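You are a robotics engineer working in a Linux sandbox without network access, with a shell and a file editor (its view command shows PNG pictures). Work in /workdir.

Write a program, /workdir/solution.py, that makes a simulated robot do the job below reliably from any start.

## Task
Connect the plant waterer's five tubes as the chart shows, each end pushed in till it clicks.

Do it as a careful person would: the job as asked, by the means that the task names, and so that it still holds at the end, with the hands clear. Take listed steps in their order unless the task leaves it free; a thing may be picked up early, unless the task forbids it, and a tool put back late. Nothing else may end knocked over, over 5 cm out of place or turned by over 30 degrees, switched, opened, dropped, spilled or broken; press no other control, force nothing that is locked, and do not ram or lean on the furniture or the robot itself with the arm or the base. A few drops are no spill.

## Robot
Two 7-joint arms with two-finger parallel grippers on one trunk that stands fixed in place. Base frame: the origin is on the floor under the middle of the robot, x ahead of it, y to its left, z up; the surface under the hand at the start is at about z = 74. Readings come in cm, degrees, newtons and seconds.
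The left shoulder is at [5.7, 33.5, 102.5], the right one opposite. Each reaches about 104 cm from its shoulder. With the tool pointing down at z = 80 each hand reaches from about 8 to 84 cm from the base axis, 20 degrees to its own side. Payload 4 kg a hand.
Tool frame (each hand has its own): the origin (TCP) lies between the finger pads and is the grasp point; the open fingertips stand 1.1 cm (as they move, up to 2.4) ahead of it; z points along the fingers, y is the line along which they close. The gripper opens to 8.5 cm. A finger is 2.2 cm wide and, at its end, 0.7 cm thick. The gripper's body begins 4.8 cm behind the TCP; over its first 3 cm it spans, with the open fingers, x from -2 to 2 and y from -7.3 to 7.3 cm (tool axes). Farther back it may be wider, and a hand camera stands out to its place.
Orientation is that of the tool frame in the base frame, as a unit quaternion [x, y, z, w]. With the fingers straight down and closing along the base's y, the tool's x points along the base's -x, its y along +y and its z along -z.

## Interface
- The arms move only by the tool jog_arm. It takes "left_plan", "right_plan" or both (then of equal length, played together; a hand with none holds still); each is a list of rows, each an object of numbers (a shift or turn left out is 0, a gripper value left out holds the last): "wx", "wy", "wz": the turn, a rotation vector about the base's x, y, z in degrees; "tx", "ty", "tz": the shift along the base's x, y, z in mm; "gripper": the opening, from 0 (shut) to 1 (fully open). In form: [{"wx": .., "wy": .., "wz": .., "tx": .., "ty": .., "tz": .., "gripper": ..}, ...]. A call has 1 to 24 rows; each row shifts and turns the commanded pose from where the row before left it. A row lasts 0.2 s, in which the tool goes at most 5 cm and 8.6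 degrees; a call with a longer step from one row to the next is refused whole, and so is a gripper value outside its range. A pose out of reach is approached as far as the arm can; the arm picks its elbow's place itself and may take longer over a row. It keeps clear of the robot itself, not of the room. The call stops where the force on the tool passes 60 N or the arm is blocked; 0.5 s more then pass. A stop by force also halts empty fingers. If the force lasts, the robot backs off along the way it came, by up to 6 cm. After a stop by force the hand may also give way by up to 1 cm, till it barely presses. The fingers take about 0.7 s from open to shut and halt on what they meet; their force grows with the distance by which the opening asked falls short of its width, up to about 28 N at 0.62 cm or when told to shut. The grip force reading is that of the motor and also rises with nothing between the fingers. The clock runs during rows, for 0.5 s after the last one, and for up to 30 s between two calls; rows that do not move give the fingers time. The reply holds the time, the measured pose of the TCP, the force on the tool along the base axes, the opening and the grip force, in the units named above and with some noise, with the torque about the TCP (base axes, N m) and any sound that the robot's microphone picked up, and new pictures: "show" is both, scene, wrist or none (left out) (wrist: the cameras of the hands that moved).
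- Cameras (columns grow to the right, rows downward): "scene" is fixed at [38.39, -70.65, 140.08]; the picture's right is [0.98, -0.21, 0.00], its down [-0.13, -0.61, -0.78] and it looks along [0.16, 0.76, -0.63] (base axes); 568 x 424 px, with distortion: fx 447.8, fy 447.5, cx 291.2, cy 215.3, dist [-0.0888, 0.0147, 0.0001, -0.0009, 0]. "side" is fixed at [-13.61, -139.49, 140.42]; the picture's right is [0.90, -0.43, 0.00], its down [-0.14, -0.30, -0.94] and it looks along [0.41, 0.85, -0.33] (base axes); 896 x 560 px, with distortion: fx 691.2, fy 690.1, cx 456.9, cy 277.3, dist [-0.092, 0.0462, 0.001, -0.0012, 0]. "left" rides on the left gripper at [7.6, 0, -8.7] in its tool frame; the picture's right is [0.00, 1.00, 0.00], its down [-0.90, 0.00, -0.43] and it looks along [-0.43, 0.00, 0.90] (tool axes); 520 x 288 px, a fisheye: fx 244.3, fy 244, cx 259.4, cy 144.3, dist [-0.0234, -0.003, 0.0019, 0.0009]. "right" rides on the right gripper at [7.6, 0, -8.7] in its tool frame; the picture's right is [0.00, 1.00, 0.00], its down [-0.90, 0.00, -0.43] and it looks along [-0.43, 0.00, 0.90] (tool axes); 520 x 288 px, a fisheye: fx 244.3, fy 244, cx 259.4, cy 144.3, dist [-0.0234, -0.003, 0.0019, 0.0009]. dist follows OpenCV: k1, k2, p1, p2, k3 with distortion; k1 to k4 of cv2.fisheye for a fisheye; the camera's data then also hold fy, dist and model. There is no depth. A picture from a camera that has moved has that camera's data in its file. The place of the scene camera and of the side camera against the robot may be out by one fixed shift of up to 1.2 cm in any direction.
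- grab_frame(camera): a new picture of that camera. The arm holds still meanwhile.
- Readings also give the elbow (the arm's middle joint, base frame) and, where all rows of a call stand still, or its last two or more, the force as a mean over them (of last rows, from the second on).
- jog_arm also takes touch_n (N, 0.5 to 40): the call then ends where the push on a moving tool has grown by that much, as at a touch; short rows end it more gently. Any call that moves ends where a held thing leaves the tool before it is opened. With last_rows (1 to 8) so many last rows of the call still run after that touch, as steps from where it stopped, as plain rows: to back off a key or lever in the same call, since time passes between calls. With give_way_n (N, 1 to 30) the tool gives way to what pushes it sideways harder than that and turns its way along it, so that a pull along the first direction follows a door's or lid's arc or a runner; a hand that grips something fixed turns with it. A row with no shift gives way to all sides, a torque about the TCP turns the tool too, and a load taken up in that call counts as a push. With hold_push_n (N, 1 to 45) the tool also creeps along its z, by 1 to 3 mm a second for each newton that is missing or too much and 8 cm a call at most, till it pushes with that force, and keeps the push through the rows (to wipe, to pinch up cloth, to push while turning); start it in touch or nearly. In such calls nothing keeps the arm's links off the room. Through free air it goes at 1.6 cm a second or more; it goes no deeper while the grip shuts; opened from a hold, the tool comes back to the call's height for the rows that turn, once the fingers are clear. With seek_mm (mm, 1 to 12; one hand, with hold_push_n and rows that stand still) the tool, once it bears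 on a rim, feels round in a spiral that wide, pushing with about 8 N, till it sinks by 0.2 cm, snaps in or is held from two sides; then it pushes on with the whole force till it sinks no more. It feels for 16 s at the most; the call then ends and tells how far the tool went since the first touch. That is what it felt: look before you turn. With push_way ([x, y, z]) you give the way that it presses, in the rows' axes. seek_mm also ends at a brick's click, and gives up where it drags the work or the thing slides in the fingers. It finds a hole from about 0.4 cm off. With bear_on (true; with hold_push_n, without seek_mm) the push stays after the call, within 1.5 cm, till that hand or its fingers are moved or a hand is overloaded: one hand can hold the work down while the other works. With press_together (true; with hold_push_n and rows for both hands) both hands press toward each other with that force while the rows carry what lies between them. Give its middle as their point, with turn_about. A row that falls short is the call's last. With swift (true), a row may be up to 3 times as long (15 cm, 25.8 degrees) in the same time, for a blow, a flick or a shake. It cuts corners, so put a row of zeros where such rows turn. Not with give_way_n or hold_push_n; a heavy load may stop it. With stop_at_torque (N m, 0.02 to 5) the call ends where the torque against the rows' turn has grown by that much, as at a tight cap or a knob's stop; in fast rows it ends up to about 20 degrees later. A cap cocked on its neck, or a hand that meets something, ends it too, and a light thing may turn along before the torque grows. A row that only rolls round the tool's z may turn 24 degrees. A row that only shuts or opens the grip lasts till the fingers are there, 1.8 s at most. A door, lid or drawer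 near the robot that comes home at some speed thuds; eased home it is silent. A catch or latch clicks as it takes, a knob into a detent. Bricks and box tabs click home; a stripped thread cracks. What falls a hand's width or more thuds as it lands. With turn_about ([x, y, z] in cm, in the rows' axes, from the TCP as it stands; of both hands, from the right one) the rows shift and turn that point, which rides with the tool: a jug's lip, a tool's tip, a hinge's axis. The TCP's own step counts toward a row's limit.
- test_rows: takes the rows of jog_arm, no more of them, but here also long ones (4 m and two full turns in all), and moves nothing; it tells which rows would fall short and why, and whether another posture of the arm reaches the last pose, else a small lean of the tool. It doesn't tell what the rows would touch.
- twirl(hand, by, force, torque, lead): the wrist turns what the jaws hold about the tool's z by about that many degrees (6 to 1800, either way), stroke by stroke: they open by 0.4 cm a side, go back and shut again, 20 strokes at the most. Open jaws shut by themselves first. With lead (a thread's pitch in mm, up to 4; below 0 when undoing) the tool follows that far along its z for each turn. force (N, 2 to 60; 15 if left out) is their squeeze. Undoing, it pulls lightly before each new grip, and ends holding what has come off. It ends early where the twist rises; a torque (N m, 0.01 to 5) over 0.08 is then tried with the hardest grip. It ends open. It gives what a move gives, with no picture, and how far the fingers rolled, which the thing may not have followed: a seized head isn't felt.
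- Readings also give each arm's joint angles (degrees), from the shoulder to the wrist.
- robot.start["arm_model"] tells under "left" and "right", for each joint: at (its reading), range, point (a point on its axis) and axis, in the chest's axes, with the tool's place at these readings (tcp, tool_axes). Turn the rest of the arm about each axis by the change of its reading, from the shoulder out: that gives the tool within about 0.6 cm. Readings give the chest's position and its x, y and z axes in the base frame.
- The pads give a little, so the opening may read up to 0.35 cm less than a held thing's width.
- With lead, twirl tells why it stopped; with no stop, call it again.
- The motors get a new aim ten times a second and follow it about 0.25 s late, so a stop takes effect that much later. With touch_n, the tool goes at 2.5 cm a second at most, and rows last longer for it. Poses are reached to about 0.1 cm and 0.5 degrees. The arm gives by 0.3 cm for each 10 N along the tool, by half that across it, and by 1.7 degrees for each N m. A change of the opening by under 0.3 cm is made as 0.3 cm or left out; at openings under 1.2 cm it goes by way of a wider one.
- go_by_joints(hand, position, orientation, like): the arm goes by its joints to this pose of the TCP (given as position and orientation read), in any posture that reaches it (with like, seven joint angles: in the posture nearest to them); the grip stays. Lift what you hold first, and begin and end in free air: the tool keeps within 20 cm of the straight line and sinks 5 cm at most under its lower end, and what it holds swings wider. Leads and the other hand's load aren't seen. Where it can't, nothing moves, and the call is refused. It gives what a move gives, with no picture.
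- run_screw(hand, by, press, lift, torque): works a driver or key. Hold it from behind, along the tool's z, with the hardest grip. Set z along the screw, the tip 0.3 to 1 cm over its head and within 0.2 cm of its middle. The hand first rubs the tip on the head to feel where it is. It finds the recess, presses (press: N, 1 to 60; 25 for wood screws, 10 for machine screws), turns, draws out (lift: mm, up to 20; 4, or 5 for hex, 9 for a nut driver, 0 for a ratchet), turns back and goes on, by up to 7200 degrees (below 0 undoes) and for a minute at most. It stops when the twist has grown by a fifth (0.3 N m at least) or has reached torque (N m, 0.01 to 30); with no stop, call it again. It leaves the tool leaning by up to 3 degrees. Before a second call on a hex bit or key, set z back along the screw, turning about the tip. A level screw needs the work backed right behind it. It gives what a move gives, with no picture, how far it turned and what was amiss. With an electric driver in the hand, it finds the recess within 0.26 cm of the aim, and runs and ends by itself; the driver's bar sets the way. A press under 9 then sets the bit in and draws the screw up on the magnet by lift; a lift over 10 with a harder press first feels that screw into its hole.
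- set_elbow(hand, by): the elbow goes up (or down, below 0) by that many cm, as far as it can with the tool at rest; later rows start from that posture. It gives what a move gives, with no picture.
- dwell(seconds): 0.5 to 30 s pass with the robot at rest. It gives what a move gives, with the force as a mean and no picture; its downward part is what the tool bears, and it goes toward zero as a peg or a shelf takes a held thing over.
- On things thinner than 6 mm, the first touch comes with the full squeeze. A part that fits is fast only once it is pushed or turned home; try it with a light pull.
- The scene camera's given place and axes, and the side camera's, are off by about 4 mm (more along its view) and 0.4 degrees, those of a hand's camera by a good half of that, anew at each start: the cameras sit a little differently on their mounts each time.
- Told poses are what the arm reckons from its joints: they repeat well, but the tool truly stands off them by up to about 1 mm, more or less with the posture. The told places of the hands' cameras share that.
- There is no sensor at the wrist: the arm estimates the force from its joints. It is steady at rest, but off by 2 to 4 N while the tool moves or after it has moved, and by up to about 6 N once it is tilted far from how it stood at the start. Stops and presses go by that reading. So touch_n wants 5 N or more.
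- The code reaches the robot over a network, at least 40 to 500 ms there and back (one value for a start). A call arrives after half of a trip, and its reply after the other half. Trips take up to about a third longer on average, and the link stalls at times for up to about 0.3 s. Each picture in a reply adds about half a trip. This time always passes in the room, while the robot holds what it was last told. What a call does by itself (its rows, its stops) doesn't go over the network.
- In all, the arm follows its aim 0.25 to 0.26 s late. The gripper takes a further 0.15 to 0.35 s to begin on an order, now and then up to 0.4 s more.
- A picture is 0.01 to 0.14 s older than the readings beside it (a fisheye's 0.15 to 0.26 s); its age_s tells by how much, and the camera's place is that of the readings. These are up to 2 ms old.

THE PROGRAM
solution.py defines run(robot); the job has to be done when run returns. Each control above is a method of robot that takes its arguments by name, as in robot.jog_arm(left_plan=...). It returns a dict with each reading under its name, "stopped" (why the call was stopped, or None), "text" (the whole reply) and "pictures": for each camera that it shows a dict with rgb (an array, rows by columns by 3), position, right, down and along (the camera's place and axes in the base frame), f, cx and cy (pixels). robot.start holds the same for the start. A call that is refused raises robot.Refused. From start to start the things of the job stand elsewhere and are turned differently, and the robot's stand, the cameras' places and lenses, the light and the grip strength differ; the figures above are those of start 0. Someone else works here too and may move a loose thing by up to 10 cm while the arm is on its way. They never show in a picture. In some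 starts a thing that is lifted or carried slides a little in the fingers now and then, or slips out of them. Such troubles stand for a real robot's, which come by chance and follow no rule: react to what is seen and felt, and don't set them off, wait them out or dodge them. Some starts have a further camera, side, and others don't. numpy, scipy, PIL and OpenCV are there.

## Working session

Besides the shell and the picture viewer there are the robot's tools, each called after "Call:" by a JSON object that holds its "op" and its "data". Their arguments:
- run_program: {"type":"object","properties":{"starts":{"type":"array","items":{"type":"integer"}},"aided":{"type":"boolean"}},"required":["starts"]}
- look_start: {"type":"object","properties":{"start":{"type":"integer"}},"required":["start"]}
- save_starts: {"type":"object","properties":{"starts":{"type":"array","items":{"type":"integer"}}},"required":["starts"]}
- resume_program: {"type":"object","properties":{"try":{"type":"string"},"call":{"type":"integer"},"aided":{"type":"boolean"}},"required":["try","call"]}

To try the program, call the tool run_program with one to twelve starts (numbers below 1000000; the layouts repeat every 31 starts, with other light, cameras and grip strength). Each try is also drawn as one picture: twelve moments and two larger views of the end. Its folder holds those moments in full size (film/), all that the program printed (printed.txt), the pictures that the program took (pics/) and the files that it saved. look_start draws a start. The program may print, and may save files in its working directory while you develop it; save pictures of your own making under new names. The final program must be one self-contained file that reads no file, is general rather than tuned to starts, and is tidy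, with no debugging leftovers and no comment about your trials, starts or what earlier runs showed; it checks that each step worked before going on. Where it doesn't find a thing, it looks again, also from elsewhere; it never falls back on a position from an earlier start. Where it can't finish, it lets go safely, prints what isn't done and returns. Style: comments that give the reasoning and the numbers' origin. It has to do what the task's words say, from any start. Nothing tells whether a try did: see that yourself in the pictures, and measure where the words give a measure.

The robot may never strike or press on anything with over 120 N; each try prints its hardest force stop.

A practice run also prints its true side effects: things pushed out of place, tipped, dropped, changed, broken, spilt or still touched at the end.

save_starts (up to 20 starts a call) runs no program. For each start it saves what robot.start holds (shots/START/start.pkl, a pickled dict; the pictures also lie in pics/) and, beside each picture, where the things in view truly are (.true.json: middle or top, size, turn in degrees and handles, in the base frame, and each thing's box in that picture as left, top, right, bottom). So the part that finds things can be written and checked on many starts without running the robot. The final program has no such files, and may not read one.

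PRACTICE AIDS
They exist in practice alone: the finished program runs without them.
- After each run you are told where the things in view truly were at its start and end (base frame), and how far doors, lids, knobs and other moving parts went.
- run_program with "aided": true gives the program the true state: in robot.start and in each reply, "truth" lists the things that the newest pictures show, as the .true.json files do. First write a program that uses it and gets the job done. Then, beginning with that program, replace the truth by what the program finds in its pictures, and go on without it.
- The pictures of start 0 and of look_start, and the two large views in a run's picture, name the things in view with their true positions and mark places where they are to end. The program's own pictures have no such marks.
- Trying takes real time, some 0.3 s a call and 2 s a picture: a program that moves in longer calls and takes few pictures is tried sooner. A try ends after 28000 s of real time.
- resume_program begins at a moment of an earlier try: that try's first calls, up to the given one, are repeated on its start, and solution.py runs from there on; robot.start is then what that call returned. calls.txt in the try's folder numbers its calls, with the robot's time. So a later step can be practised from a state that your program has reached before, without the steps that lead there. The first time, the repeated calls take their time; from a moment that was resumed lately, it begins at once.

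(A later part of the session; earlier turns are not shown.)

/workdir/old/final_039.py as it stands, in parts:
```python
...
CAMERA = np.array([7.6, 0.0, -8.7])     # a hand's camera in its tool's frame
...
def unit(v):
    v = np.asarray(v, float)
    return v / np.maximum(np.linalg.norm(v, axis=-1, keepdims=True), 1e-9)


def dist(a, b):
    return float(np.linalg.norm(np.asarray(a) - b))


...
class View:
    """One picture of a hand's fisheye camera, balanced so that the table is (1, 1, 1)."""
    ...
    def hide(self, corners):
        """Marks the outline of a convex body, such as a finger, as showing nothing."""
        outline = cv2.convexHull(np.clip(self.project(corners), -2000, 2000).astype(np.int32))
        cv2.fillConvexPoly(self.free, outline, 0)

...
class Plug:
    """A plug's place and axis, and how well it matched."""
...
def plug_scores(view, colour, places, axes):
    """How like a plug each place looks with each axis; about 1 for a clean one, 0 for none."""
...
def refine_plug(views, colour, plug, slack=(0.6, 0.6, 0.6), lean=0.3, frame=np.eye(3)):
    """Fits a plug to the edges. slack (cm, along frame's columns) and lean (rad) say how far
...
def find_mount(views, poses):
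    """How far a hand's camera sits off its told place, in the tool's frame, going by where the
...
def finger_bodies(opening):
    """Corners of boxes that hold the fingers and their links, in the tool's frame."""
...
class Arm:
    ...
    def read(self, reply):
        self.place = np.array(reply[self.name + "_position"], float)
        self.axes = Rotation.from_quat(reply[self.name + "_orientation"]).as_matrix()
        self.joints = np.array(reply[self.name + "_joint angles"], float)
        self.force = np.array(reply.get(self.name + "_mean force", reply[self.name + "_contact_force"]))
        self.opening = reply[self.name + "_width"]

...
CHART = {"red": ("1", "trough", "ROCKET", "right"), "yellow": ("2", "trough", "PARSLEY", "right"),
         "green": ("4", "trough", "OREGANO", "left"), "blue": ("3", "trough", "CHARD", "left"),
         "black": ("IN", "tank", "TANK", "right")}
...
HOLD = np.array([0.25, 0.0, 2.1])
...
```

```bash
cd /workdir && cat src/c_motion.py && cat src/a_base.py
```

```text
# ---------------------------------------------------------------------------- moving

DOWN = np.diag([-1.0, 1.0, -1.0])   # fingers down, camera toward the robot
ELBOW_OUT = 13.0    # with the elbows this far outward the arms keep apart, and no upper arm is upright


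def tool_axes(camera_azimuth, tilt=0.0, lean_azimuth=None):
    """The hand with its camera toward one azimuth, leaning by tilt toward that or another one."""
    lean = camera_azimuth if lean_azimuth is None else lean_azimuth
    return turn(heading(lean + 90), tilt) @ turn(Z, camera_azimuth - 180) @ DOWN


def lean_and_spin(axes):
    """Splits an orientation into a lean (a level rotation vector) and the camera's azimuth."""
    up = -axes[:, 2]
    lean = unit(np.cross(Z, up)) * np.arccos(np.clip(up[2], -1, 1))
    return lean, azimuth_of(Rotation.from_rotvec(-lean).apply(axes[:, 0]))


def finger_bodies(opening):
    """Corners of boxes that hold the fingers and their links, in the tool's frame."""
    tip, half = 2.4 - 1.3 * (opening / FULL_OPENING) ** 2, opening / 2
    # Each end of a box: its z, its half width along x, and from where to where it spans y.
    finger = ((tip, 1.15, half, half + 0.8), (tip - 3.8, 1.4, half, half + 1.5))
    links = ((tip - 3.8, 1.9, half, half + 3.3), (-8.0, 3.0, min(half, 1.0), 7.5))
    return [np.array([[x * width, sign * y, z] for z, width, *span in body for x in (-1, 1) for y in span])
            for body in (finger, links) for sign in (1, -1)]


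class Leg:
    """A stretch of a hand's way: straight, with lean and spin changing evenly."""

    def __init__(self, start, end, extra_spin=0):
        self.start, self.end = start, end
        self.lean, self.spin = lean_and_spin(start[1])
        lean, spin = lean_and_spin(end[1])
        self.more_lean, self.more_spin = lean - self.lean, wrap(spin - self.spin) + extra_spin
        self.length = dist(start[0], end[0])
        # Lean and spin add up unevenly, so the angle is reckoned at the fastest rate on the way.
        steps = Rotation.from_matrix([self.pose(share)[1] for share in np.linspace(0, 1, 9)])
        self.angle = 8 * np.degrees((steps[1:] * steps[:-1].inv()).magnitude().max())

    def pose(self, share):
        lean = Rotation.from_rotvec(self.lean + share * self.more_lean).as_matrix()
        return (self.start[0] + share * (self.end[0] - self.start[0]),
                lean @ tool_axes(self.spin + share * self.more_spin))

    def rows(self, shares):
        poses = [self.pose(s) for s in shares]
        steps = [np.r_[10 * (b[0] - a[0]), Rotation.from_matrix(b[1] @ a[1].T).as_rotvec(degrees=True)]
                 for a, b in zip(poses, poses[1:])]
        return [dict(zip(("tx", "ty", "tz", "wx", "wy", "wz"), map(float, s))) for s in steps]


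class Arm:
    """One arm: its last readings, and a model of how its joints will move."""

    def __init__(self, name, start):
        self.name, self.side = name, 1 if name == "left" else -1
        model = start["arm_model"][name]
        chest, origin = np.array(start["chest axes"]).T, np.array(start["chest position"])
        self.zero, self.limit = np.array(model["at"]), np.array(model["range"])
        self.points = np.array(model["point"]) @ chest.T + origin
        self.hinges = unit(np.array(model["axis"]) @ chest.T)
        self.tool = chest @ model["tcp"] + origin, chest @ np.array(model["tool_axes"]).T
        self.read(start)
        self.grey = None            # the table's colour to its camera
        self.mount = np.zeros(3)    # how far that camera sits off its told place
        self.held = None            # the plug between its fingers, in the tool's frame
        self.ready = False          # whether that grip is fit to push the plug home

    def read(self, reply):
        self.place = np.array(reply[self.name + "_position"], float)
        self.axes = Rotation.from_quat(reply[self.name + "_orientation"]).as_matrix()
        self.joints = np.array(reply[self.name + "_joint angles"], float)
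        self.force = np.array(reply.get(self.name + "_mean force", reply[self.name + "_contact_force"]))
        self.opening = reply[self.name + "_width"]

    @property
    def pose(self):
        return self.place, self.axes

    def forward(self, joints):
        """The tool's place and axes, and each joint's point and axis."""
        turns = Rotation.from_rotvec(self.hinges * np.radians(joints - self.zero)[:, None]).as_matrix()
        axes, shift, points, hinges = np.eye(3), np.zeros(3), [], []
        for point, hinge, own in zip(self.points, self.hinges, turns):
            points.append(axes @ point + shift)
            hinges.append(axes @ hinge)
            shift, axes = shift + axes @ (point - own @ point), axes @ own
        return axes @ self.tool[0] + shift, axes @ self.tool[1], np.array(points), np.array(hinges)

    def follow(self, leg):
        """The joints after a leg, and the strain on it: how far the tool misses (cm) and a
        twentieth of the degrees by which joints want to pass their stops.

        Like the robot, it takes the least joint motion and holds a joint at its stop.
        """
        count, joints, worst, excess = int(max(leg.length / 4, leg.angle / 10)) + 1, self.joints, 0.0, 0.0
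        for k in range(1, count + 1):
            goal, goal_axes = leg.pose(k / count)
            for attempt in range(4):
                place, axes, points, hinges = self.forward(joints)
                miss = np.r_[(goal - place) / 20, Rotation.from_matrix(goal_axes @ axes.T).as_rotvec()]
                if attempt == 3 or np.linalg.norm(miss) < 0.003:
                    break
                slopes = np.r_[np.cross(hinges, place - points).T / 20, hinges.T]
                for _ in range(2):
                    step = np.degrees(slopes.T @ np.linalg.solve(slopes @ slopes.T + 1e-3 * np.eye(6), miss))
                    moved = np.clip(joints + step, self.limit[:, 0] + 1, self.limit[:, 1] - 1)
                    excess += abs(joints + step - moved).sum()
                    slopes = slopes * (moved == joints + step)
                joints = moved
            worst = max(worst, 20 * np.linalg.norm(miss), (14 - joints[1]) / 5)
        return joints, worst + excess / 20

    def leg_to(self, pose, may_unwind=True):
        """The leg to a pose. The last joint can't pass its stop, so the hand may have to spin
        the long way round."""
        leg = Leg(self.pose, pose)
        if may_unwind:
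            strain = self.follow(leg)[1]
            if strain > 0.8:
                other = Leg(self.pose, pose, -360 * np.sign(leg.more_spin))
                if self.follow(other)[1] + 0.5 < strain:
                    return other
        return leg

    def elbow_out(self, joints):
        """How far the elbow stands to the arm's own side of the upright plane through shoulder
        and wrist."""
        points = self.forward(joints)[2]
        return self.side * (points[3] - points[1]) @ unit(np.cross(Z, points[5] - points[1]))

    def posture(self, pose):
        """Joints for a pose with the elbow up and outward."""
        def misses(joints):
            place, axes = self.forward(joints)[:2]
            return np.r_[place - pose[0], 20 * Rotation.from_matrix(axes @ pose[1].T).as_rotvec(),
                         0.05 * (self.elbow_out(joints) - ELBOW_OUT)]

        bounds = self.limit[:, 0] + 4, self.limit[:, 1] - 4
        bounds[0][[1, 5]] = 10      # shoulder and wrist bend one way only
        fits = [least_squares(misses, [0, 35, -30, 85, 10, 70, last], bounds=bounds, max_nfev=40)
                for last in (-120, 0, 120)]
        return min(fits, key=lambda fit: fit.cost + 1e-7 * np.sum(fit.x[:3] ** 2)).x

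    def reaches(self, pose):
        return dist(self.forward(self.posture(pose))[0], pose[0]) < 0.3

    def to_room(self, plug):
        return Plug(self.place + self.axes @ plug.place, self.axes @ plug.axis, plug.score)

    def to_tool(self, plug):
        return Plug((plug.place - self.place) @ self.axes, plug.axis @ self.axes, plug.score)


class Mishap(Exception):
    """A step didn't work out; the text says how."""


class Rig:
    """The robot with both arms and their cameras."""

    def __init__(self, robot):
        self.robot = robot
        self.clicks = 0
        self.arms = self.left, self.right = Arm("left", robot.start), Arm("right", robot.start)

    def other(self, arm):
        return self.right if arm is self.left else self.left

    def call(self, control, **arguments):
        reply = getattr(self.robot, control)(**arguments)
        for arm in self.arms:
            arm.read(reply)
        self.clicks += any(line.startswith("heard") and ("snap" in line or "click" in line)
                           for line in reply["text"].splitlines())
        return reply

    def jog(self, plans, **options):
        """Plays rows, and checks that the hands which moved still have their plugs. A barrel reads
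        1.33 to 1.41 cm between the pads. A plug that has clicked needs no more holding."""
        clicks = self.clicks
        reply = self.call("jog_arm", **{arm.name + "_plan": rows for arm, rows in plans.items()}, **options)
        for arm in plans:
            if arm.held and self.clicks == clicks and not 1.2 < arm.opening < 1.6:
                arm.held = None
                raise Mishap(f"the {arm.name} hand has no hold of the plug")
        return reply

    def move(self, goals, speed=4.5, opening=None, may_unwind=False, must_arrive=True, **options):
        """Takes hands to poses together. speed is in cm a row; the first and last rows are shorter."""
        legs = {arm: arm.leg_to(pose, may_unwind) for arm, pose in goals.items()}
        # The robot takes 8.6 degrees a row at most.
        need = max(max(leg.length / speed, leg.angle / min(8.2, 3 * speed)) for leg in legs.values())
        sizes = np.r_[0.5, np.ones(max(int(np.ceil(need - 1)), 0)), 0.5]
        shares = np.r_[0, np.cumsum(sizes) / sizes.sum()]
        plans = {arm: leg.rows(shares) for arm, leg in legs.items()}
        for arm, width in (opening or {}).items():
            plans[arm][0]["gripper"] = width / FULL_OPENING
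        for k in range(0, len(sizes), 24):
            reply = self.jog({arm: rows[k:k + 24] for arm, rows in plans.items()}, **options)
            if reply["stopped"]:
                break
        for arm, (place, axes) in goals.items():
            if must_arrive and (dist(arm.place, place) > 0.6 or angle_between(arm.axes[:, 0], axes[:, 0]) > 3):
                raise Mishap(f"the {arm.name} hand " + ("met something" if reply["stopped"] else "fell short"))

    def feel(self, arm, pose, speed=2.0, **options):
        """A move among things, which ends at a light touch. The force reading wanders by 4 N."""
        self.move({arm: pose}, speed, touch_n=10, **options)

    def travel(self, arm, pose, opening=None):
        """Takes an empty hand through free air, and mends the arm's posture if that has drifted."""
        joints, strain = arm.follow(arm.leg_to(pose))
        if strain > 0.8 or abs(arm.elbow_out(joints) - ELBOW_OUT) > 5:
            try:
                self.call("go_by_joints", hand=arm.name, position=pose[0].tolist(),
                          orientation=Rotation.from_matrix(pose[1]).as_quat().tolist(),
                          like=arm.posture(pose).tolist())
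            except self.robot.Refused:
                pass                # the rows below then take it there in its present posture
        self.move({arm: pose}, 3 if arm.held else 4.5, {arm: opening} if opening else None, may_unwind=True)

    def grip(self, arm, plug):
        """Shuts the fingers on a plug, which is given in the tool's frame."""
        arm.held = plug
        self.jog({arm: [{"gripper": 0.0}]})

    def let_go(self, arm, opening):
        arm.held = None
        self.jog({arm: [{"gripper": opening / FULL_OPENING}]})

    def bare_look(self, arm):
        time.sleep(0.35)            # a picture is up to 0.26 s old, and the arm follows 0.25 s late
        return View(self.robot.grab_frame(camera=arm.name)["pictures"][arm.name], arm.grey, arm.axes @ arm.mount)

    def look(self, arm):
        view = self.bare_look(arm)
        for corners in finger_bodies(arm.opening):
            view.hide(arm.place + corners @ arm.axes.T)
        return view
import contextlib
import time

import cv2
import numpy as np
from scipy import ndimage
from scipy.optimize import least_squares
from scipy.spatial import cKDTree
from scipy.spatial.transform import Rotation

X, Y, Z = np.eye(3)
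TABLE = 74.0
NEAR_EDGE = 17.0    # the table's edge is about this far before the pump's ports
FULL_OPENING = 8.5
CAMERA = np.array([7.6, 0.0, -8.7])     # a hand's camera in its tool's frame

# A plug, measured in close pictures: a coloured barrel, a steel spigot ahead of it and a grey
# cone behind it. Its place is the barrel's middle, its axis points to the spigot.
BARREL_R, BARREL_HALF = 0.7, 1.3
SPIGOT, CONE, CONE_R = 0.8, 0.8, 0.5
RIM = 1.22      # the barrel's edges are rounded, so its rims show this far from its middle
TUBE_R = 0.25
# A port is an upright grey boss with a dark mouth. Its place is the middle of its top.
BOSS_R, BOSS_HEIGHT, MOUTH_R = 1.1, 1.2, 0.3

# Shares of red, green and blue in the tubes' colours once the table is balanced to grey.
HUES = {"red": (0.60, 0.215, 0.185), "yellow": (0.487, 0.417, 0.096),
        "blue": (0.157, 0.29, 0.553), "green": (0.235, 0.50, 0.265)}


def unit(v):
    v = np.asarray(v, float)
    return v / np.maximum(np.linalg.norm(v, axis=-1, keepdims=True), 1e-9)


def dist(a, b):
    return float(np.linalg.norm(np.asarray(a) - b))


def turn(axis, degrees):
    return Rotation.from_rotvec(unit(axis) * np.radians(degrees)).as_matrix()


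def heading(azimuth):
    """The level unit vector at this azimuth (0 ahead, 90 to the robot's left)."""
    return np.array([np.cos(np.radians(azimuth)), np.sin(np.radians(azimuth)), 0.0])


def azimuth_of(v):
    return float(np.degrees(np.arctan2(v[1], v[0])))


def angle_between(a, b):
    return float(np.degrees(np.arccos(np.clip(unit(a) @ unit(b), -1, 1))))


def wrap(degrees):
    return (degrees + 180) % 360 - 180


def ramp(x, low, high):
    """0 at low, 1 at high and straight in between; high may be the smaller one."""
    return np.clip((x - low) / (high - low), 0, 1)


def grid(low, high, step):
    """Points that fill a box, as an array of shape (nx, ny, nz, 3)."""
    steps = np.broadcast_to(step, 3)
    axes = [np.arange(a, b + 1e-6, s) for a, b, s in zip(low, high, steps)]
    return np.stack(np.meshgrid(*axes, indexing="ij"), -1)


def directions(middle, spread, step):
    """Unit vectors about step degrees apart that lie within spread degrees of middle."""
    count = int(41253 / step ** 2)                   # a sphere has 41253 square degrees
    k = np.arange(count) + 0.5
    z, a = 1 - 2 * k / count, k * np.pi * (3 - 5 ** 0.5)
    v = np.stack([np.sqrt(1 - z * z) * np.cos(a), np.sqrt(1 - z * z) * np.sin(a), z], -1)
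    return v[v @ unit(middle) >= np.cos(np.radians(spread))]
```

```bash
cd /workdir && sed -n 255,385p src/d_task.py
```

```text
                    options.append((cost + 0.3 * (entry != ENTRIES[0]), plug, slant, (place, axes), entry))
        options.sort(key=lambda option: option[0])
        dbg('grasps', [(o[1].place[:2].round(), o[2], o[4], round(float(o[0]), 1)) for o in options[:5]])
        for _, plug, slant, pose, entry in options[:12]:
            if arm.reaches(shifted(pose, [0, 0, -7])):
                self.tried.append((plug.place, slant, entry))
                return plug, pose, entry
        return None

    def pick_up(self, seen):
        tethered = self.colour in self.seated
        arm = self.far if tethered else self.left if seen.place[1] > self.parts["pump"].place[1] else self.right
        self.park(self.other(arm))
        views = []
        for side in (5, -5):
            over = raised((seen.place, tool_axes(azimuth_of(-seen.axis))), ABOVE)
            self.travel(arm, shifted(over, [0, side, 0]), PICK_OPENING)
            views.append(self.look(arm))
        # It should lie as it was seen. But one picture gives no height: it may rest on some thing.
        low, high = np.maximum(seen.place - [7, 7, 1.5], [0, -99, LYING - 0.4]), seen.place + [7, 7, 1.6]
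        axes = directions(Z, 180, 11)
        alike = axes[abs(np.arcsin(axes[:, 2]) - np.arcsin(seen.axis[2])) < 0.5]
        plugs = (self.loose_plugs(views, self.colour, grid(low, high, 0.2), alike)
                 or self.loose_plugs(views, self.colour, grid(low, [*high[:2], RESTING], 0.3), axes))
        grasp = self.best_grasp(arm, views, plugs)
        if not grasp:
            self.ghosts.append(seen.place)
            raise Mishap("no plug lies there within reach")
        plug, (place, axes), (along, opening) = grasp
        held = Plug((plug.place - place) @ axes, plug.axis @ axes)

        # A last look from near by tells that the plug is still there, and places it better.
        near = shifted((place + along * plug.axis * [1, 1, 0], axes), [0, 0, -7])
        self.travel(arm, raised(near, ABOVE), opening)
        self.feel(arm, near)
        views.append(self.look(arm))
        if not shows(views[-1], self.colour, plug):
            raise Mishap("the plug is no longer there")
        closer = self.settle(views, self.colour, plug)
        dbg('near', along, opening, plug.place, closer.place, closer.axis, closer.score, 'true', true_near(self.colour, plug.place))
        place = place + closer.place - plug.place
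        self.feel(arm, (place + along * closer.axis * [1, 1, 0], axes), 1.0)
        if along:
            self.feel(arm, (place, axes), 1.0)
        self.grip(arm, held)
        arm.ready, self.begun = tethered, self.colour
        dbg('picked', state(arm), held.place, true_held(self.colour, arm))
        if tethered:
            self.move({arm: raised(arm.pose, max(TETHERED, arm.place[2] + 2))}, 2)
        else:
            self.draw_out(arm)

    def draw_out(self, arm):
        """Takes the tube up. Tubes that lie on it slide off toward its loop, so it is first drawn
        away from the table's edge, and from the things that stand 30 cm or more beside the pump."""
        self.move({arm: raised(arm.pose, arm.place[2] + 8)}, 2)
        ahead, aside = (arm.place - self.parts["pump"].place)[:2] * [1, arm.side]
        way = np.array([np.clip((-2 if aside > 17 else -8) - ahead, 0, 8), -arm.side * np.clip(aside - 20, 0, 8), 0])
        for place in arm.place + np.outer([1, 0.5], way):
            if min(part.gap(place + HAND @ arm.axes.T).min() for part in self.parts.values()) > 2:
                self.feel(arm, (place, arm.axes), must_arrive=False)
                break
        self.move({arm: raised(arm.pose, ABOVE + 2)}, 2)
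        # High enough for the free plug to pass over the parts, and out of the other hand's way.
        spin = lean_and_spin(arm.axes)[1]
        self.travel(arm, (np.array([46, 21 * arm.side, 119.0]), tool_axes(spin, 10, 100 * arm.side)))

    def hanging_pose(self, holder):
        """The holder's pose, the point around which the free plug then hangs, and the way from
        there back toward the holder.

        The offsets are those of the 31 cm tube under its own weight, as seen in pictures. The
        stations leave the free plug 5 cm over the finished tubes and both arms well within reach.
        """
        taker, slant = self.other(holder), slant_of(holder.held)
        if slant < 0:
            back = self.home(taker) - 90 * holder.side
            below = np.array([50, 0, 102.5]) if taker is self.far else np.array([52, 4 * holder.side, 102.5])
            return (below + 9.2 * heading(back) + 18.8 * Z, tool_axes(back + 180, 30, back)), below, back
        back = self.home(holder) + 10 * np.sign(wrap(self.home(taker) - self.home(holder)))
        below = np.array([47, -2 * taker.side, 102.5]) - 4.4 * heading(self.home(taker))
        return (below + 7.6 * heading(back) + 15 * Z, tool_axes(back, slant - SLANT - 3)), below, back

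    def hanging_plug(self, views, places, axes, least=0.65):
        for plug in find_plugs(views, self.colour, places, axes, 3):
            plug = refine_plug(views, self.colour, plug)
            dbg('fit', plug.score)
            if plug.score > least:
                return plug
        return None

    def spot_hanging(self, arm, below, back):
        """Finds the hanging plug in two pictures from afar."""
        out, views = heading(self.home(arm)), []
        afar = below + 10.8 * out + 10 * Z, tool_axes(self.home(arm), SLANT)
        self.travel(arm, shifted(afar, [0, 4, 0]), FULL_OPENING)
        self.call("dwell", seconds=2.0)     # the plug stops swinging
        views.append(self.look(arm))
        self.move({arm: shifted(afar, [0, -4, 0])})
        views.append(self.look(arm))
        dbg('viewed', state(*self.arms), true_held(self.colour, self.other(arm)))
        # A tube keeps some of the bends it is given, so one that was handled may hang far off.
        box = 4.5 + 3 * abs(out)
        usual = grid(below - box, below + box, 0.22), directions(0.32 * heading(back) - Z, 25, 8)
        wide = grid(below - [12, 12, 14], below + [12, 12, 8], 0.3), directions(-Z, 100, 11)
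        return self.hanging_plug(views, *usual, 0.72) or self.hanging_plug(views, *wide)

    def take_hanging(self, arm):
        """The free hand takes the hanging plug in the grip for pushing."""
        holder = self.other(arm)
        pose, below, back = self.hanging_pose(holder)
        if dist(pose[0], holder.place) > 1:
            self.travel(holder, pose)
        plug = self.spot_hanging(arm, below, back)
        dbg('hanging', below, *(plug and (plug.place, plug.axis, plug.score, 'true', true_near(self.colour, plug.place)) or ()))
        if (rise := min(below[2] - plug.place[2], 10) if plug else 8) > 3:
            # It hangs among the finished tubes. To go higher, the wrist has to lean toward its shoulder.
            lean = turn(np.cross(Z, holder.points[1] - holder.place), 1.5 * rise)
            self.move({holder: (holder.place + rise * Z, lean @ holder.axes)}, 2, must_arrive=False)
            plug = self.spot_hanging(arm, below, back)
            dbg('raised', rise, *(plug and (plug.place, plug.axis, plug.score, 'true', true_near(self.colour, plug.place)) or ()))
        if not plug:
            raise Mishap("the hanging plug isn't in sight")
        self.close_on(arm, plug)

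    def close_on(self, arm, plug):
        """Brings the fingers round a hanging plug and shuts them. It may still creep, so only
        pictures from near by count: two from 6.5 cm off, and one from between the fingers."""
        out, views = heading(self.home(arm)), []
        for side in (-3.8, 3.8):
            self.feel(arm, shifted(slant_pose(plug, out, self.slant), [0, side, -6.5]))
```

```bash
cd /workdir && sed -n 1,330p src/b_vision.py; cat t70.py; cat t72.py
```

```text
# ---------------------------------------------------------------------------- seeing

class View:
    """One picture of a hand's fisheye camera, balanced so that the table is (1, 1, 1)."""

    def __init__(self, picture, grey=None, shift=0.0):
        self.eye = np.array(picture["position"], float) + shift
        self.axes = np.array([picture[k] for k in ("right", "down", "along")], float)
        self.focal = np.array([picture["f"], picture["fy"]], float)
        self.middle = np.array([picture["cx"], picture["cy"]], float)
        self.lens = np.array(picture["dist"], float)
        self.rgb = picture["rgb"].astype(np.float32)
        # The lens's round rim cuts off the corners, about 255 px from the middle.
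        rows, cols = np.indices(self.rgb.shape[:2])
        self.free = (np.hypot(cols - self.middle[0], rows - self.middle[1]) < 250).astype(np.float32)
        self.grey = self.table_colour() if grey is None else grey
        self.rgb /= self.grey.astype(np.float32)
        self.masks = {}

    def table_colour(self):
        """The table fills most of what lies before the robot, so the median is its colour."""
        spots = grid([34, -35, TABLE], [60, 35, TABLE], 1.0).reshape(-1, 3)
        colours = self.at(self.rgb, spots[self.sees(spots)])
        return np.median(colours, axis=0) if len(colours) > 50 else np.median(self.rgb, axis=(0, 1))

    def project(self, points):
        p = (np.asarray(points, float) - self.eye) @ self.axes.T
        r = np.hypot(p[..., 0], p[..., 1]) + 1e-12
        t = np.arctan2(r, p[..., 2])
        s = t * np.polyval(np.r_[self.lens[::-1], 1], t * t) / r
        return p[..., :2] * s[..., None] * self.focal + self.middle

    def cm_per_pixel(self, point):
        return dist(point, self.eye) / self.focal[0]

    @staticmethod
    def sample(image, pixels):
        """The image's values at pixels of any shape; 0 outside of it."""
        flat = pixels.reshape(-1, 2).astype(np.float32)
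        padded = np.zeros((len(flat) // 1024 + 1, 1024, 2), np.float32)
        padded.reshape(-1, 2)[:len(flat)] = np.clip(flat, -9, 9999)
        values = cv2.remap(image, padded, None, cv2.INTER_LINEAR)
        return values.reshape(-1, *image.shape[2:])[:len(flat)].reshape(pixels.shape[:-1] + image.shape[2:])

    def at(self, image, points):
        return self.sample(image, self.project(points))

    def sees(self, points):
        return self.at(self.free, points) > 0.5

    def hide(self, corners):
        """Marks the outline of a convex body, such as a finger, as showing nothing."""
        outline = cv2.convexHull(np.clip(self.project(corners), -2000, 2000).astype(np.int32))
        cv2.fillConvexPoly(self.free, outline, 0)

    def blurred(self, image, point, cm):
        return cv2.GaussianBlur(image, (0, 0), max(cm / self.cm_per_pixel(point), 0.5))

    def mask(self, colour):
        """How far each pixel has this tube's colour, from 0 to 1."""
        if colour not in self.masks:
            rgb = cv2.GaussianBlur(self.rgb, (0, 0), 0.7)
            # The added 0.06 keeps the grain of dark pixels from passing for colour.
            tint = (rgb + 0.06) / (rgb + 0.06).sum(-1, keepdims=True) - 1 / 3
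            depth = np.linalg.norm(tint, axis=-1) + 1e-6
            if colour == "black":
                # A black barrel has 0.2 to 0.5 of the table's brightness.
                mask = ramp(rgb.max(-1), 0.72, 0.48) * ramp(depth, 0.11, 0.06)
            else:
                hue = np.array(HUES[colour]) - 1 / 3
                off = np.degrees(np.arccos(np.clip(tint @ unit(hue) / depth, -1, 1)))
                # The trough's terracotta is only some 13 degrees of hue from the red.
                near, far = (7, 15) if colour == "red" else (14, 26)
                mask = ramp(depth / np.linalg.norm(hue), 0.22, 0.55) * ramp(off, far, near)
            self.masks[colour] = (mask * self.free).astype(np.float32)
        return self.masks[colour]

    def disc(self, point, cm):
        size = int(cm / self.cm_per_pixel(point)) | 1
        return cv2.getStructuringElement(cv2.MORPH_ELLIPSE, (size, size))

    def solid(self, colour, point):
        """The mask with glints filled in; on a barrel they are stripes up to 0.6 cm wide."""
        return cv2.morphologyEx(self.mask(colour), cv2.MORPH_CLOSE, self.disc(point, 0.8))

    def strength(self, colour):
        """Like mask, but linear in the pixels' values, so that blur doesn't shift its edges. For
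        black it levels off above mid grey, or the chart's print would outweigh the plug before it."""
        if colour == "black":
            return -np.tanh(self.rgb.mean(-1) / 0.6)
        return (self.rgb @ unit(np.array(HUES[colour]) - 1 / 3)).astype(np.float32)

    def contrast(self, colour):
        """Falls by 1 or more from a tube to what is behind it. For black that is a ratio of 1.6
        in brightness, which also tells it from the tank's dark lid."""
        if colour == "black":
            return -2.1 * np.log(cv2.GaussianBlur(self.rgb, (0, 0), 0.7).max(-1) + 0.05)
        return 1.4 * self.mask(colour)

    def edges(self, image, points, outward, reach, signed):
        """Looks for an edge across each point, up to reach pixels either way.

        Gives the edges' pixels, their normals and their steepness. With signed, only an edge
        counts at which the image falls outward.
        """
        pixels = self.project(points)
        across = unit(np.cross(outward, points - self.eye))
        along = self.project(points + 0.1 * across) - pixels
        normal = unit(along[:, ::-1] * [1, -1])
        normal *= np.sign((normal * (self.project(points + 0.1 * outward) - pixels)).sum(1))[:, None]
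        steps = np.arange(-reach - 1, reach + 1.01, 0.25)
        spots = (pixels[:, None, None] + steps[:, None, None] * normal[:, None, None]
                 + np.array([-1, 0, 1])[:, None] * along[:, None, None])
        slope = -4 * ndimage.gaussian_filter1d(self.sample(image, spots).mean(2), 3, axis=1, order=1)
        slope = np.maximum(slope, 0) if signed else np.linalg.norm(slope, axis=-1)
        peaks = (slope[:, 1:-1] >= slope[:, :-2]) & (slope[:, 1:-1] > slope[:, 2:])
        rating = slope[:, 1:-1] * peaks * np.exp(-(steps[1:-1] / reach) ** 2) * (abs(steps[1:-1]) <= reach)
        k, i = rating.argmax(1) + 1, np.arange(len(points))
        before, top, after = slope[i, k - 1], slope[i, k], slope[i, k + 1]
        shift = steps[k] + 0.125 * np.clip((after - before) / (2 * top - before - after + 1e-9), -1, 1)
        shown = (self.sample(self.free, spots[:, [0, -1], 1]).min(1) > 0.5) & (rating.max(1) > 0)
        return pixels + shift[:, None] * normal, normal, top * shown


def fit_outline(views, images, outline, guess, prior, signed, reaches):
    """Moves a model till its outline lies on the edges of all views.

    outline(view, parameters) gives points and their outward directions; prior(parameters) gives
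    further residuals. Returns the parameters and the share of the outline that met an edge.
    """
    x = np.append(guess, 0.0)       # the last one: by how many pixels blur swells the outline
    for reach in reaches:
        found = [v.edges(im, *outline(v, x[:-1]), reach, signed) for v, im in zip(views, images)]
        steep = np.concatenate([f[2] for f in found])
        weight = np.minimum(steep / max(np.percentile(steep, 60), 0.02), 1)

        def misses(y):
            return np.concatenate([((v.project(outline(v, y[:-1])[0]) - pixels) * normal).sum(1) + y[-1]
                                   for v, (pixels, normal, _) in zip(views, found)])

        for _ in range(2):          # edges are good to about 0.5 px; strays lose their weight
            trust = weight / np.sqrt(1 + (misses(x) / (0.35 * reach)) ** 2) / 0.5
            x = least_squares(lambda y: np.r_[misses(y) * trust, prior(y[:-1]), y[-1] / 0.3], x,
                              diff_step=1e-5, max_nfev=8).x
    return x[:-1], float(np.mean((abs(misses(x)) < 1.0) & (weight > 0.3)))


class Plug:
    """A plug's place and axis, and how well it matched."""

    def __init__(self, place, axis, score=0.0):
        self.place, self.axis, self.score = np.array(place, float), unit(axis), score

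    @property
    def tip(self):
        return self.place + (BARREL_HALF + SPIGOT) * self.axis


def plug_outline(view, place, axis):
    """Points on the edges between a barrel's colour and the rest, and their outward directions."""
    side = unit(np.cross(axis, place - view.eye))
    near = np.cross(axis, side)
    near *= np.sign(near @ (view.eye - place))
    points, outward = [], []
    flanks = [(s, BARREL_R) for s in (-1.0, -0.6, -0.2, 0.2, 0.6, 1.0)]
    # The tube leaves the cone straight, and the longer base makes the axis more exact.
    flanks += [(s, TUBE_R) for s in (-2.4, -2.8, -3.2, -3.6)]
    for s, r in flanks:
        for sign in (1, -1):
            points.append(place + s * axis + sign * r * side)
            outward.append(sign * side)
    # An end that faces away shows its rim's near half. On an end that faces the camera the
    # colour ends at the far half of the rim, and at the near half of the cone's foot.
    for end in (1, -1):
        middle = place + end * RIM * axis
        facing = end * axis @ (view.eye - middle) > 0
        if not facing:
            arcs = [(BARREL_R, 1, t) for t in (-0.5, -0.35, -0.15, 0.15, 0.35, 0.5)]
        elif end == 1:
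            arcs = [(BARREL_R, -1, t) for t in (-0.55, -0.48, -0.4, 0.4, 0.48, 0.55)]
        else:
            arcs = [(CONE_R, 1, t) for t in (-0.3, -0.2, -0.07, 0.07, 0.2, 0.3)]
        for r, half, t in arcs:
            points.append(middle + t * side + half * np.sqrt(r * r - t * t) * near)
            outward.append(end * axis)
    return np.array(points), np.array(outward)


def plug_scores(view, colour, places, axes):
    """How like a plug each place looks with each axis; about 1 for a clean one, 0 for none."""
    ray = unit(places - view.eye)[:, None]
    cos = (ray * axes).sum(-1, keepdims=True)
    along, sin = unit(axes - cos * ray), np.sqrt(1 - cos ** 2)
    # Where the barrel's colour ends in the picture, ahead and behind, and where the tube's begins.
    front = BARREL_HALF * sin + 0.8 * BARREL_R * abs(cos)
    back = -BARREL_HALF * sin + CONE_R * cos
    tube = -(BARREL_HALF + CONE) * sin - 0.3
    pixels = view.project(places)[:, None]
    slopes = np.stack([view.project(places + 0.1 * e) - pixels[:, 0] for e in (X, Y, Z)], 1) * 10
    along, side = along @ slopes, np.cross(ray, along) @ slopes
    mask, contrast = view.solid(colour, places.mean(0)), view.contrast(colour)

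    def at(image, s, t):
        return view.sample(image, pixels + s * along + t * side)

    # Each pair is a spot on the plug or its tube and one just off it.
    pairs = [((k * sin, 0.45 * t), (k * sin, 0.98 * t)) for k in (-0.9, 0, 0.9) for t in (1, -1)]
    pairs += [((front - 0.35, 0.3 * t), (front + 0.35, 0.5 * t)) for t in (1, -1)]
    pairs += [((back + 0.35, 0.2 * t), (back - 0.35, 0.2 * t)) for t in (1, -1)]
    pairs += [((tube - k, 0), (tube - k, 0.6 * t)) for k in (0.1, 1.0) for t in (1, -1)]
    edges = np.mean([np.clip(at(contrast, *on) - at(contrast, *off), -1, 1) for on, off in pairs], axis=0)
    inside = np.mean([at(mask, k * sin, 0) for k in (-0.5, 0.2, 0.9)], axis=0)
    return edges - 0.5 * (1 - inside)


def refine_plug(views, colour, plug, slack=(0.6, 0.6, 0.6), lean=0.3, frame=np.eye(3)):
    """Fits a plug to the edges. slack (cm, along frame's columns) and lean (rad) say how far
    off the given plug may be."""
    def outline(view, x):
        return plug_outline(view, x[:3], unit(x[3:]))

    def prior(x):
        return np.r_[(x[:3] - plug.place) @ frame / slack, (x[3:] - plug.axis) / lean]

    first = max(2.5, 0.3 / views[0].cm_per_pixel(plug.place))
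    x, share = fit_outline(views, [v.strength(colour) for v in views], outline,
                           np.r_[plug.place, plug.axis], prior, True, (first, 2.5, 1.8))
    return Plug(x[:3], x[3:], share)


def find_plugs(views, colour, places, axes, most=2):
    """The plugs of this colour among the places and axes on offer, the likeliest first."""
    places = places.reshape(-1, 3)
    middle = places.mean(0)
    # Blurred by half a barrel's radius, a barrel stays over 0.6 and a tube falls under it.
    thick, broad = (np.array([v.at(v.blurred(v.solid(colour, middle), middle, cm), places) for v in views])
                    for cm in (0.35, 1.5))
    rating = np.where(thick.min(0) > 0.5, (thick - broad).mean(0), 0)
    places, rating, best = places[rating > 0.1], rating[rating > 0.1], []
    # Only the best places are scored, blob by blob, so that a large dark thing can't hog them all.
    while rating.any() and len(best) < 30:
        blob = np.flatnonzero((np.linalg.norm(places - places[rating.argmax()], axis=1) < 1.0) & (rating > 0))
        best.append(places[blob[np.argsort(-rating[blob])[:50]]])
        rating[blob] = 0
    if not best:
        return []
    places = np.concatenate(best)
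    scores = np.mean([plug_scores(v, colour, places, axes) for v in views], axis=0)
    plugs = []
    while len(plugs) < most and scores.max() > 0.42:
        i, k = np.unravel_index(scores.argmax(), scores.shape)
        plugs.append(Plug(places[i], axes[k], float(scores[i, k])))
        # Another plug may touch this one, but can't overlap it in the picture.
        off, side = places - places[i], unit(np.cross(axes[k], places[i] - views[0].eye))
        scores[(abs(off @ axes[k]) < 2.4) & (abs(off @ side) < 1.25)] = 0
    return plugs


def shows(view, colour, plug):
    """Whether the plug's colour is where its barrel should be."""
    side = unit(np.cross(plug.axis, plug.place - view.eye))
    spots = np.array([plug.place + s * plug.axis + t * side for s in (-0.7, 0, 0.7) for t in (-0.3, 0, 0.3)])
    return view.at(view.solid(colour, plug.place), spots).mean() > 0.5


def slide_of(views, colour, plugs):
    """How far a held plug sits ahead of where it is reckoned to be, going by the front rim of its
    barrel. plugs gives the reckoned plug for each view."""
    slides, falls = np.arange(-1.2, 1.21, 0.05), 0
    for view, plug in zip(views, plugs):
        side = unit(np.cross(plug.axis, plug.place - view.eye))
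        rim = plug.place + RIM * plug.axis + 0.55 * np.cross(plug.axis, side) + np.outer(slides, plug.axis)
        barrel = view.at(view.solid(colour, plug.place), rim - 0.4 * plug.axis)
        for t in (-0.4, 0.4):
            on, off = (view.at(view.contrast(colour), rim + t * side + s * plug.axis) for s in (-0.12, 0.12))
            falls = falls + np.clip(on - off, -1, 1) * barrel
    return float(np.average(slides, weights=np.maximum(falls - 0.7 * falls.max(), 0) + 1e-9))


def tail_score(view, colour, plug):
    """How clearly a thin line runs on from a plug's cone, followed for 8 cm; about 1 for a tube.
    Leaves and other things of a plug's colour and size have none."""
    step = 0.5 / view.cm_per_pixel(plug.place)
    spot, beyond = view.project(plug.place - np.outer([2.2, 3.2], plug.axis))
    angle, contrast, lines = azimuth_of(beyond - spot), view.contrast(colour), []
    for _ in range(16):
        angles = angle + np.arange(-20, 21, 4)
        ways = np.array([heading(a)[:2] for a in angles]) * step
        spots = spot + np.array([1, 2])[:, None, None] * ways
        beside = [view.sample(contrast, spots + 1.3 * sign * ways[:, ::-1] * [1, -1]) for sign in (1, -1)]
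        line = np.minimum(view.sample(contrast, spots) - np.maximum(*beside), 1.2).mean(0)
        best = np.argmax(line - 0.004 * abs(angles - angle))    # straight on under a crossing tube
        spot, angle = spots[0, best], angles[best]
        lines.append(np.clip(line[best], 0, 1))
    return float(np.mean(lines))


def lies_under(view, colour, others, spots):
    """How clearly another tube crosses over this one: its colour shows in a gap of this one's line."""
    def thin(name):
        """Only lines count, so that the dark floor isn't taken for the black tube."""
        return view.mask(name) * ramp(view.blurred(view.mask(name), spots.mean(0), 1.2), 0.62, 0.45)

    if not others:
        return 0.0
    own = thin(colour)
    cover = np.max([view.at(thin(name), spots) for name in others], axis=0) * (1 - view.at(own, spots))
    spots, cover = spots[cover > 0.4], cover[cover > 0.4]
    if not len(spots):
        return 0.0
    ways = np.array([heading(a) for a in range(0, 180, 6)])
    # Half the gap is 0.5 cm at a square crossing, and more at a shallow one or under a plug.
    lines = [np.min([view.at(own, spots[:, None] + sign * (gap + step) * ways)
                     for sign in (1, -1) for step in (0, 0.4, 0.8)], axis=0).max(1) for gap in (0.5, 0.9, 1.4)]
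    return float(np.minimum(np.max(lines, axis=0), cover).max())


def crowding(view, middle):
    """A picture of how thickly things of the tubes' colours lie about a point: about 0.95 on a
    barrel and 0.6 on a tube."""
    return view.blurred(np.max([view.solid(name, middle) for name in (*HUES, "black")], axis=0), middle, 0.3)


def clutter(view, points, parts):
    """How far each point may lie in some thing other than the parts, from 0 to 1. A point that is
    seen against bare table is in free air."""
    rgb = cv2.GaussianBlur(view.rgb, (0, 0), 1.0)
    light = rgb.mean(-1)
import json,sys,glob,os
exec(open('old/final_029.py').read())
from PIL import Image
np.set_printoptions(precision=2,suppress=True,linewidth=200)
d='runs/029_start166/pics/'
CAM=np.array([[0,1,0],[-0.9,0,-0.43],[-0.43,0,0.9]],float); CAM=unit(CAM)
def pic(n):
    p=json.load(open(d+n+'.json')); p['rgb']=np.array(Image.open(d+n+'.png').convert('RGB')); return p
def pose(p):
    A=np.array([p[k] for k in('right','down','along')]); ax=A.T@CAM
    u,_,vt=np.linalg.svd(ax); ax=u@vt
    return np.array(p['position'])-ax@CAMERA,ax
p0=pic('003_left'); grey=View(p0).grey
mount=find_mount([View(p0),View(pic('009_left'),grey)],[pose(p0),pose(pic('009_left'))]); print('mount',mount)
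def view(n,op):
    p=pic(n+'_left'); pl,ax=pose(p); v=View(p,grey,ax@mount)
    for c in finger_bodies(op): v.hide(pl+c@ax.T)
    v.pose=pl,ax; return v
for a,b in ((['237','239','242'],['249','252','255']),(['285','287','290'],['296','299','303'])):
    vs=[view(n,o) for n,o in zip(a,(8.5,8.5,4))]
    pl,ax=vs[2].pose
    g=Plug(pl+ax@HOLD,ax@[np.sin(np.radians(35)),0,np.cos(np.radians(35))])
    f=refine_plug(vs[:2],'green',g); f3=refine_plug(vs,'green',f)
    for q in (f,f3):
        h=Plug((q.place-pl)@ax,q.axis@ax); print('held',h.place,h.axis,round(slant_of(h),1),h.tip,q.score)
    ws=[view(n,1.41) for n in b]
    for w in ws: print('  pose',w.pose[0],'tilt',round(angle_between(-Z,w.pose[1][:,2]),1),'tip',w.pose[0]+w.pose[1]@h.tip)
    for guess in ([39.86,-9.97,79.6],[39.5,-9.8,79.6]): print('  port',find_port(ws,np.array(guess),1.5))
    h=Plug(h.place*[1,0,1],h.axis*[1,0,1])
    print('  slide',slide_of(ws,'green',[Plug(w.pose[0]+w.pose[1]@h.place,w.pose[1]@h.axis) for w in ws]))
import glob,re
import numpy as np
np.set_printoptions(precision=2,suppress=True,linewidth=200)
def vec(s): return np.array([float(x) for x in s.split()])
rows=[]
for f in sorted(glob.glob('runs/0[23]*/printed.txt')):
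    L=open(f).read().split('\n')
    for i,l in enumerate(L):
        m=re.search(r'\] picked (\w) \[([^]]*)\] F\[([^]]*)\] w([\d.]+) q\[[^]]*\] \[([^]]*)\] \[([^]]*)\]',l)
        if not m or 'nan' in l: continue
        near=[x for x in L[max(i-4,0):i] if '] near' in x]
        v=None
        for x in L[i+1:i+8]:
            if 'MISHAP' in x or 'INJECT' in x: break
            k=re.search(r'\] viewed .*\[([^]]*)\]\s*$',x)
            if k: v=vec(k.group(1)); break
        plan,true=vec(m.group(5)),vec(m.group(6))
        if v is None or not near or abs(plan[2]-2)>0.01 or abs(plan[0])>0.01: continue
        n=re.findall(r'\[([^]]*)\]',near[-1])
        rows.append((f[5:18],vec(m.group(2))[2],vec(n[2])[2],float(m.group(4)),*true[[0,2]],*v[[0,2]]))
A=np.array([r[1:] for r in rows]); print(len(A)); print('tcp z, est z, w, x0, z0, x1, z1')
for q in (0,5,50,95,100): print(q,np.percentile(A,q,axis=0))
for r in sorted(rows,key=lambda r:-r[-1])[:8]: print(r[0],np.array(r[1:]))
```

```bash
cd /workdir && cat seq.py && ls runs | tr '\n' ' ' && sed -n 370,385p runs/039_start199/calls.txt | cut -c1-260 && ls runs/039_start199/pics | head -20 && cat runs/039_start199/printed.txt && sed -n 330,493p src/b_vision.py | grep -n "def " 
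```

```text
import sys,glob,os
run,lo,hi=sys.argv[1],int(sys.argv[2]),int(sys.argv[3])
L=[l.split() for l in open(f'runs/{run}/calls.txt') if l[0].isdigit()]
fs=[os.path.basename(f)[:-4] for f in sorted(glob.glob(f'runs/{run}/pics/*.png'))][4:]
k=0;t0=0;out=[]
for l in L:
    t=float(l[1]); n=int(l[0]); s=''
    if l[3]=='grab_frame': s=f'<{n}:{fs[k][:5]}>'; k+=1
    else: s={'jog_arm':'','go_by_joints':'J','dwell':'D'}[l[3]]+f'{t-t0:.1f}'
    if lo<=n<=hi: out.append(s)
    t0=t
print(' '.join(out))
003_start4 004_start2 005_start2 006_start13 006_start14 006_start19 006_start25 006_start3 006_start9 007_start0 007_start2 007_start6 008_start0 008_start2 008_start6 009_start2 010_start0 010_start14 010_start2 010_start6 011_start0 011_start14 011_start2 011_start5 011_start6 011_start8 012_start6 013_start6 014_start6 015_start0 015_start1 015_start10 015_start11 015_start12 015_start13 015_start15 015_start16 015_start2 015_start5 015_start6 015_start8 016_start39 017_start100 017_start101 017_start102 017_start103 017_start107 017_start112 017_start118 017_start121 017_start94 017_start96 017_start97 017_start98 018_start96 019_start96 020_start101 020_start97 021_start101 021_start97 022_start96 023_start103 023_start112 023_start118 023_start17 023_start18 023_start20 023_start21 023_start22 024_start100 024_start101 024_start103 024_start107 024_start112 024_start118 024_start18 024_start21 024_start96 024_start98 025_start100 025_start112 026_start125 026_start127 026_start128 026_start129 026_start131 026_start132 026_start133 026_start134 026_start138 026_start143 026_start149 026_start152 027_start0 027_start11 027_start12 027_start13 027_start15 027_start16 027_start17 027_start2 027_start20 027_start23 027_start26 027_start6 028_start0 028_start11 028_start12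 028_start13 028_start15 028_start16 028_start17 028_start2 028_start21 028_start23 028_start26 028_start6 029_start155 029_start157 029_start161 029_start166 029_start167 029_start168 029_start170 029_start171 029_start172 029_start173 029_start175 029_start176 030_start166 031_start166 032_start166 033_start166 034_start166 035_start166 036_start166 037_start166 038_start166 039_start177 039_start178 039_start179 039_start181 039_start182 039_start184 039_start185 039_start187 039_start191 039_start197 039_start199 039_start206 040_start184 370 759.1 s grab_frame
371 761.1 s jog_arm
372 763.2 s jog_arm
373 763.7 s grab_frame
374 764.2 s grab_frame
375 765.9 s jog_arm
376 766.4 s grab_frame
377 766.9 s grab_frame
378 768.5 s jog_arm
379 769.0 s grab_frame
380 769.5 s grab_frame
381 771.1 s jog_arm
382 772.3 s jog_arm
383 773.9 s jog_arm
384 777.6 s jog_arm
385 778.8 s jog_arm
000_left.json
000_left.png
000_right.json
000_right.png
000_scene.json
000_scene.png
000_side.json
000_side.png
004_left.json
004_left.png
008_right.json
008_right.png
010_left.json
010_left.png
012_right.json
012_right.png
018_right.json
018_right.png
022_right.json
022_right.png
black tube: the hand has pushed the hanging plug aside
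black tube: the left hand has no hold of the plug
black tube: the plug is no longer there
black tube: the left hand has no hold of the plug
black tube: no loose plug is in sight
black tube: no plug lies there within reach
black tube: no loose plug is in sight
black tube: no loose plug is in sight
black tube: no plug lies there within reach
black tube: no plug lies there within reach
Not done: the black tube is in the pump only.
14:def pad_outline():
33:def find_mount(views, poses):
40:    def outline(view, shift):
52:def port_outline(_view, place):
59:def find_port(views, guess, within, slack=0.25):
81:    def prior(x):
93:    def __init__(self, ports, top, face, body, shade, marks, plants=None):
103:    def to_room(self, points):
106:    def port(self, name):
109:    def gap(self, points):
115:    def template(self, yaw, step):
131:    def match(self, views, low, high, yaws=range(-45, 46, 3)):
154:def make_parts():
```

```bash
cd /workdir && python3 seq.py 039_start199 360 420 | head -80; nproc
```

```text
<360:405_l> 1.7 <362:407_l> 3.6 <364:410_l> 1.8 1.6 <367:413_l> 1.6 3.6 <370:416_r> 2.0 2.1 <373:419_r> <374:420_l> 1.7 <376:422_r> <377:423_l> 1.6 <379:425_r> <380:426_l> 1.6 1.2 1.6 3.7 1.2 2.3 1.1 2.2 1.3 2.2 1.0 2.4 1.4 1.8 2.0 2.6 1.5 J14.0 1.5 <400:447_l> 1.7 J13.0 1.5 <404:452_l> J2.7 1.0 <407:455_l> J9.7 1.0 7.3 <411:459_l> 1.6 1.9 1.6 1.5 J4.0 1.6 <418:466_l> 1.6 J14.1
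2
```

```bash
cd /workdir && cat > t73.py <<'EOF'
import json,sys,glob,os,pickle
exec(open('old/final_039.py').read())
from PIL import Image
np.set_printoptions(precision=2,suppress=True,linewidth=200)
CAM=unit(np.array([[0,1,0],[-0.9,0,-0.43],[-0.43,0,0.9]],float))
def meta(f): return json.load(open(f[:-4]+'.json'))
def pic(f):
    p=meta(f); p['rgb']=np.array(Image.open(f).convert('RGB')); return p
def pose(p):
    A=np.array([p[k] for k in('right','down','along')]); ax=A.T@CAM
    u,_,vt=np.linalg.svd(ax); ax=u@vt
    return np.array(p['position'])-ax@CAMERA,ax
def view(f,op,grey,mount):
    p=pic(f); pl,ax=pose(p); v=View(p,grey,ax@mount)
    for c in finger_bodies(op): v.hide(pl+c@ax.T)
    v.pose=pl,ax; return v
if __name__=='__main__':
  out=[]
  for d in sorted(glob.glob('runs/026*')+glob.glob('runs/029*')+glob.glob('runs/039*')):
    for h in ('left','right'):
        fs=sorted(glob.glob(f'{d}/pics/*_{h}.png'))[1:]
        p0,p1=pic(fs[0]),pic(fs[1]); grey=View(p0).grey
        mount=find_mount([View(p0),View(p1,grey)],[pose(p0),pose(p1)])
        P=[pose(meta(f)) for f in fs]
        for i in range(len(fs)-2):
            a,b,c=P[i:i+3]
            s=(b[0]-a[0])@a[1]; t=(c[0]-(a[0]+b[0])/2)@a[1]
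            if dist(s,[0,7.6,0])<0.4 and dist(t,[0,0,6.5])<2.5 and a[0][2]>90:
                vs=[view(f,o,grey,mount) for f,o in zip(fs[i:i+3],(8.5,8.5,4))]
                pl,ax=c; best=None
                for col in CHART:
                  for sl in (35,43):
                    g=Plug(pl+ax@HOLD,ax@[np.sin(np.radians(sl)),0,np.cos(np.radians(sl))])
                    sc=np.mean([plug_scores(v,col,g.place[None],g.axis[None]) for v in vs[:2]])
                    if best is None or sc>best[0]: best=sc,col,g
                sc,col,g=best
                f=refine_plug(vs[:2],col,g)
                out.append(dict(run=d[5:],files=fs[i:i+3],grey=grey,mount=mount,col=col,place=f.place,axis=f.axis,score=f.score,sc=sc))
    print(d,len(out),flush=True)
  pickle.dump(out,open('tmp/takes.pkl','wb'))
EOF
time python3 t73.py | tail -3
```

```text
runs/039_start197 343
runs/039_start199 354
runs/039_start206 364
real	1m22.475s
user	1m16.936s
sys	0m1.185s
```

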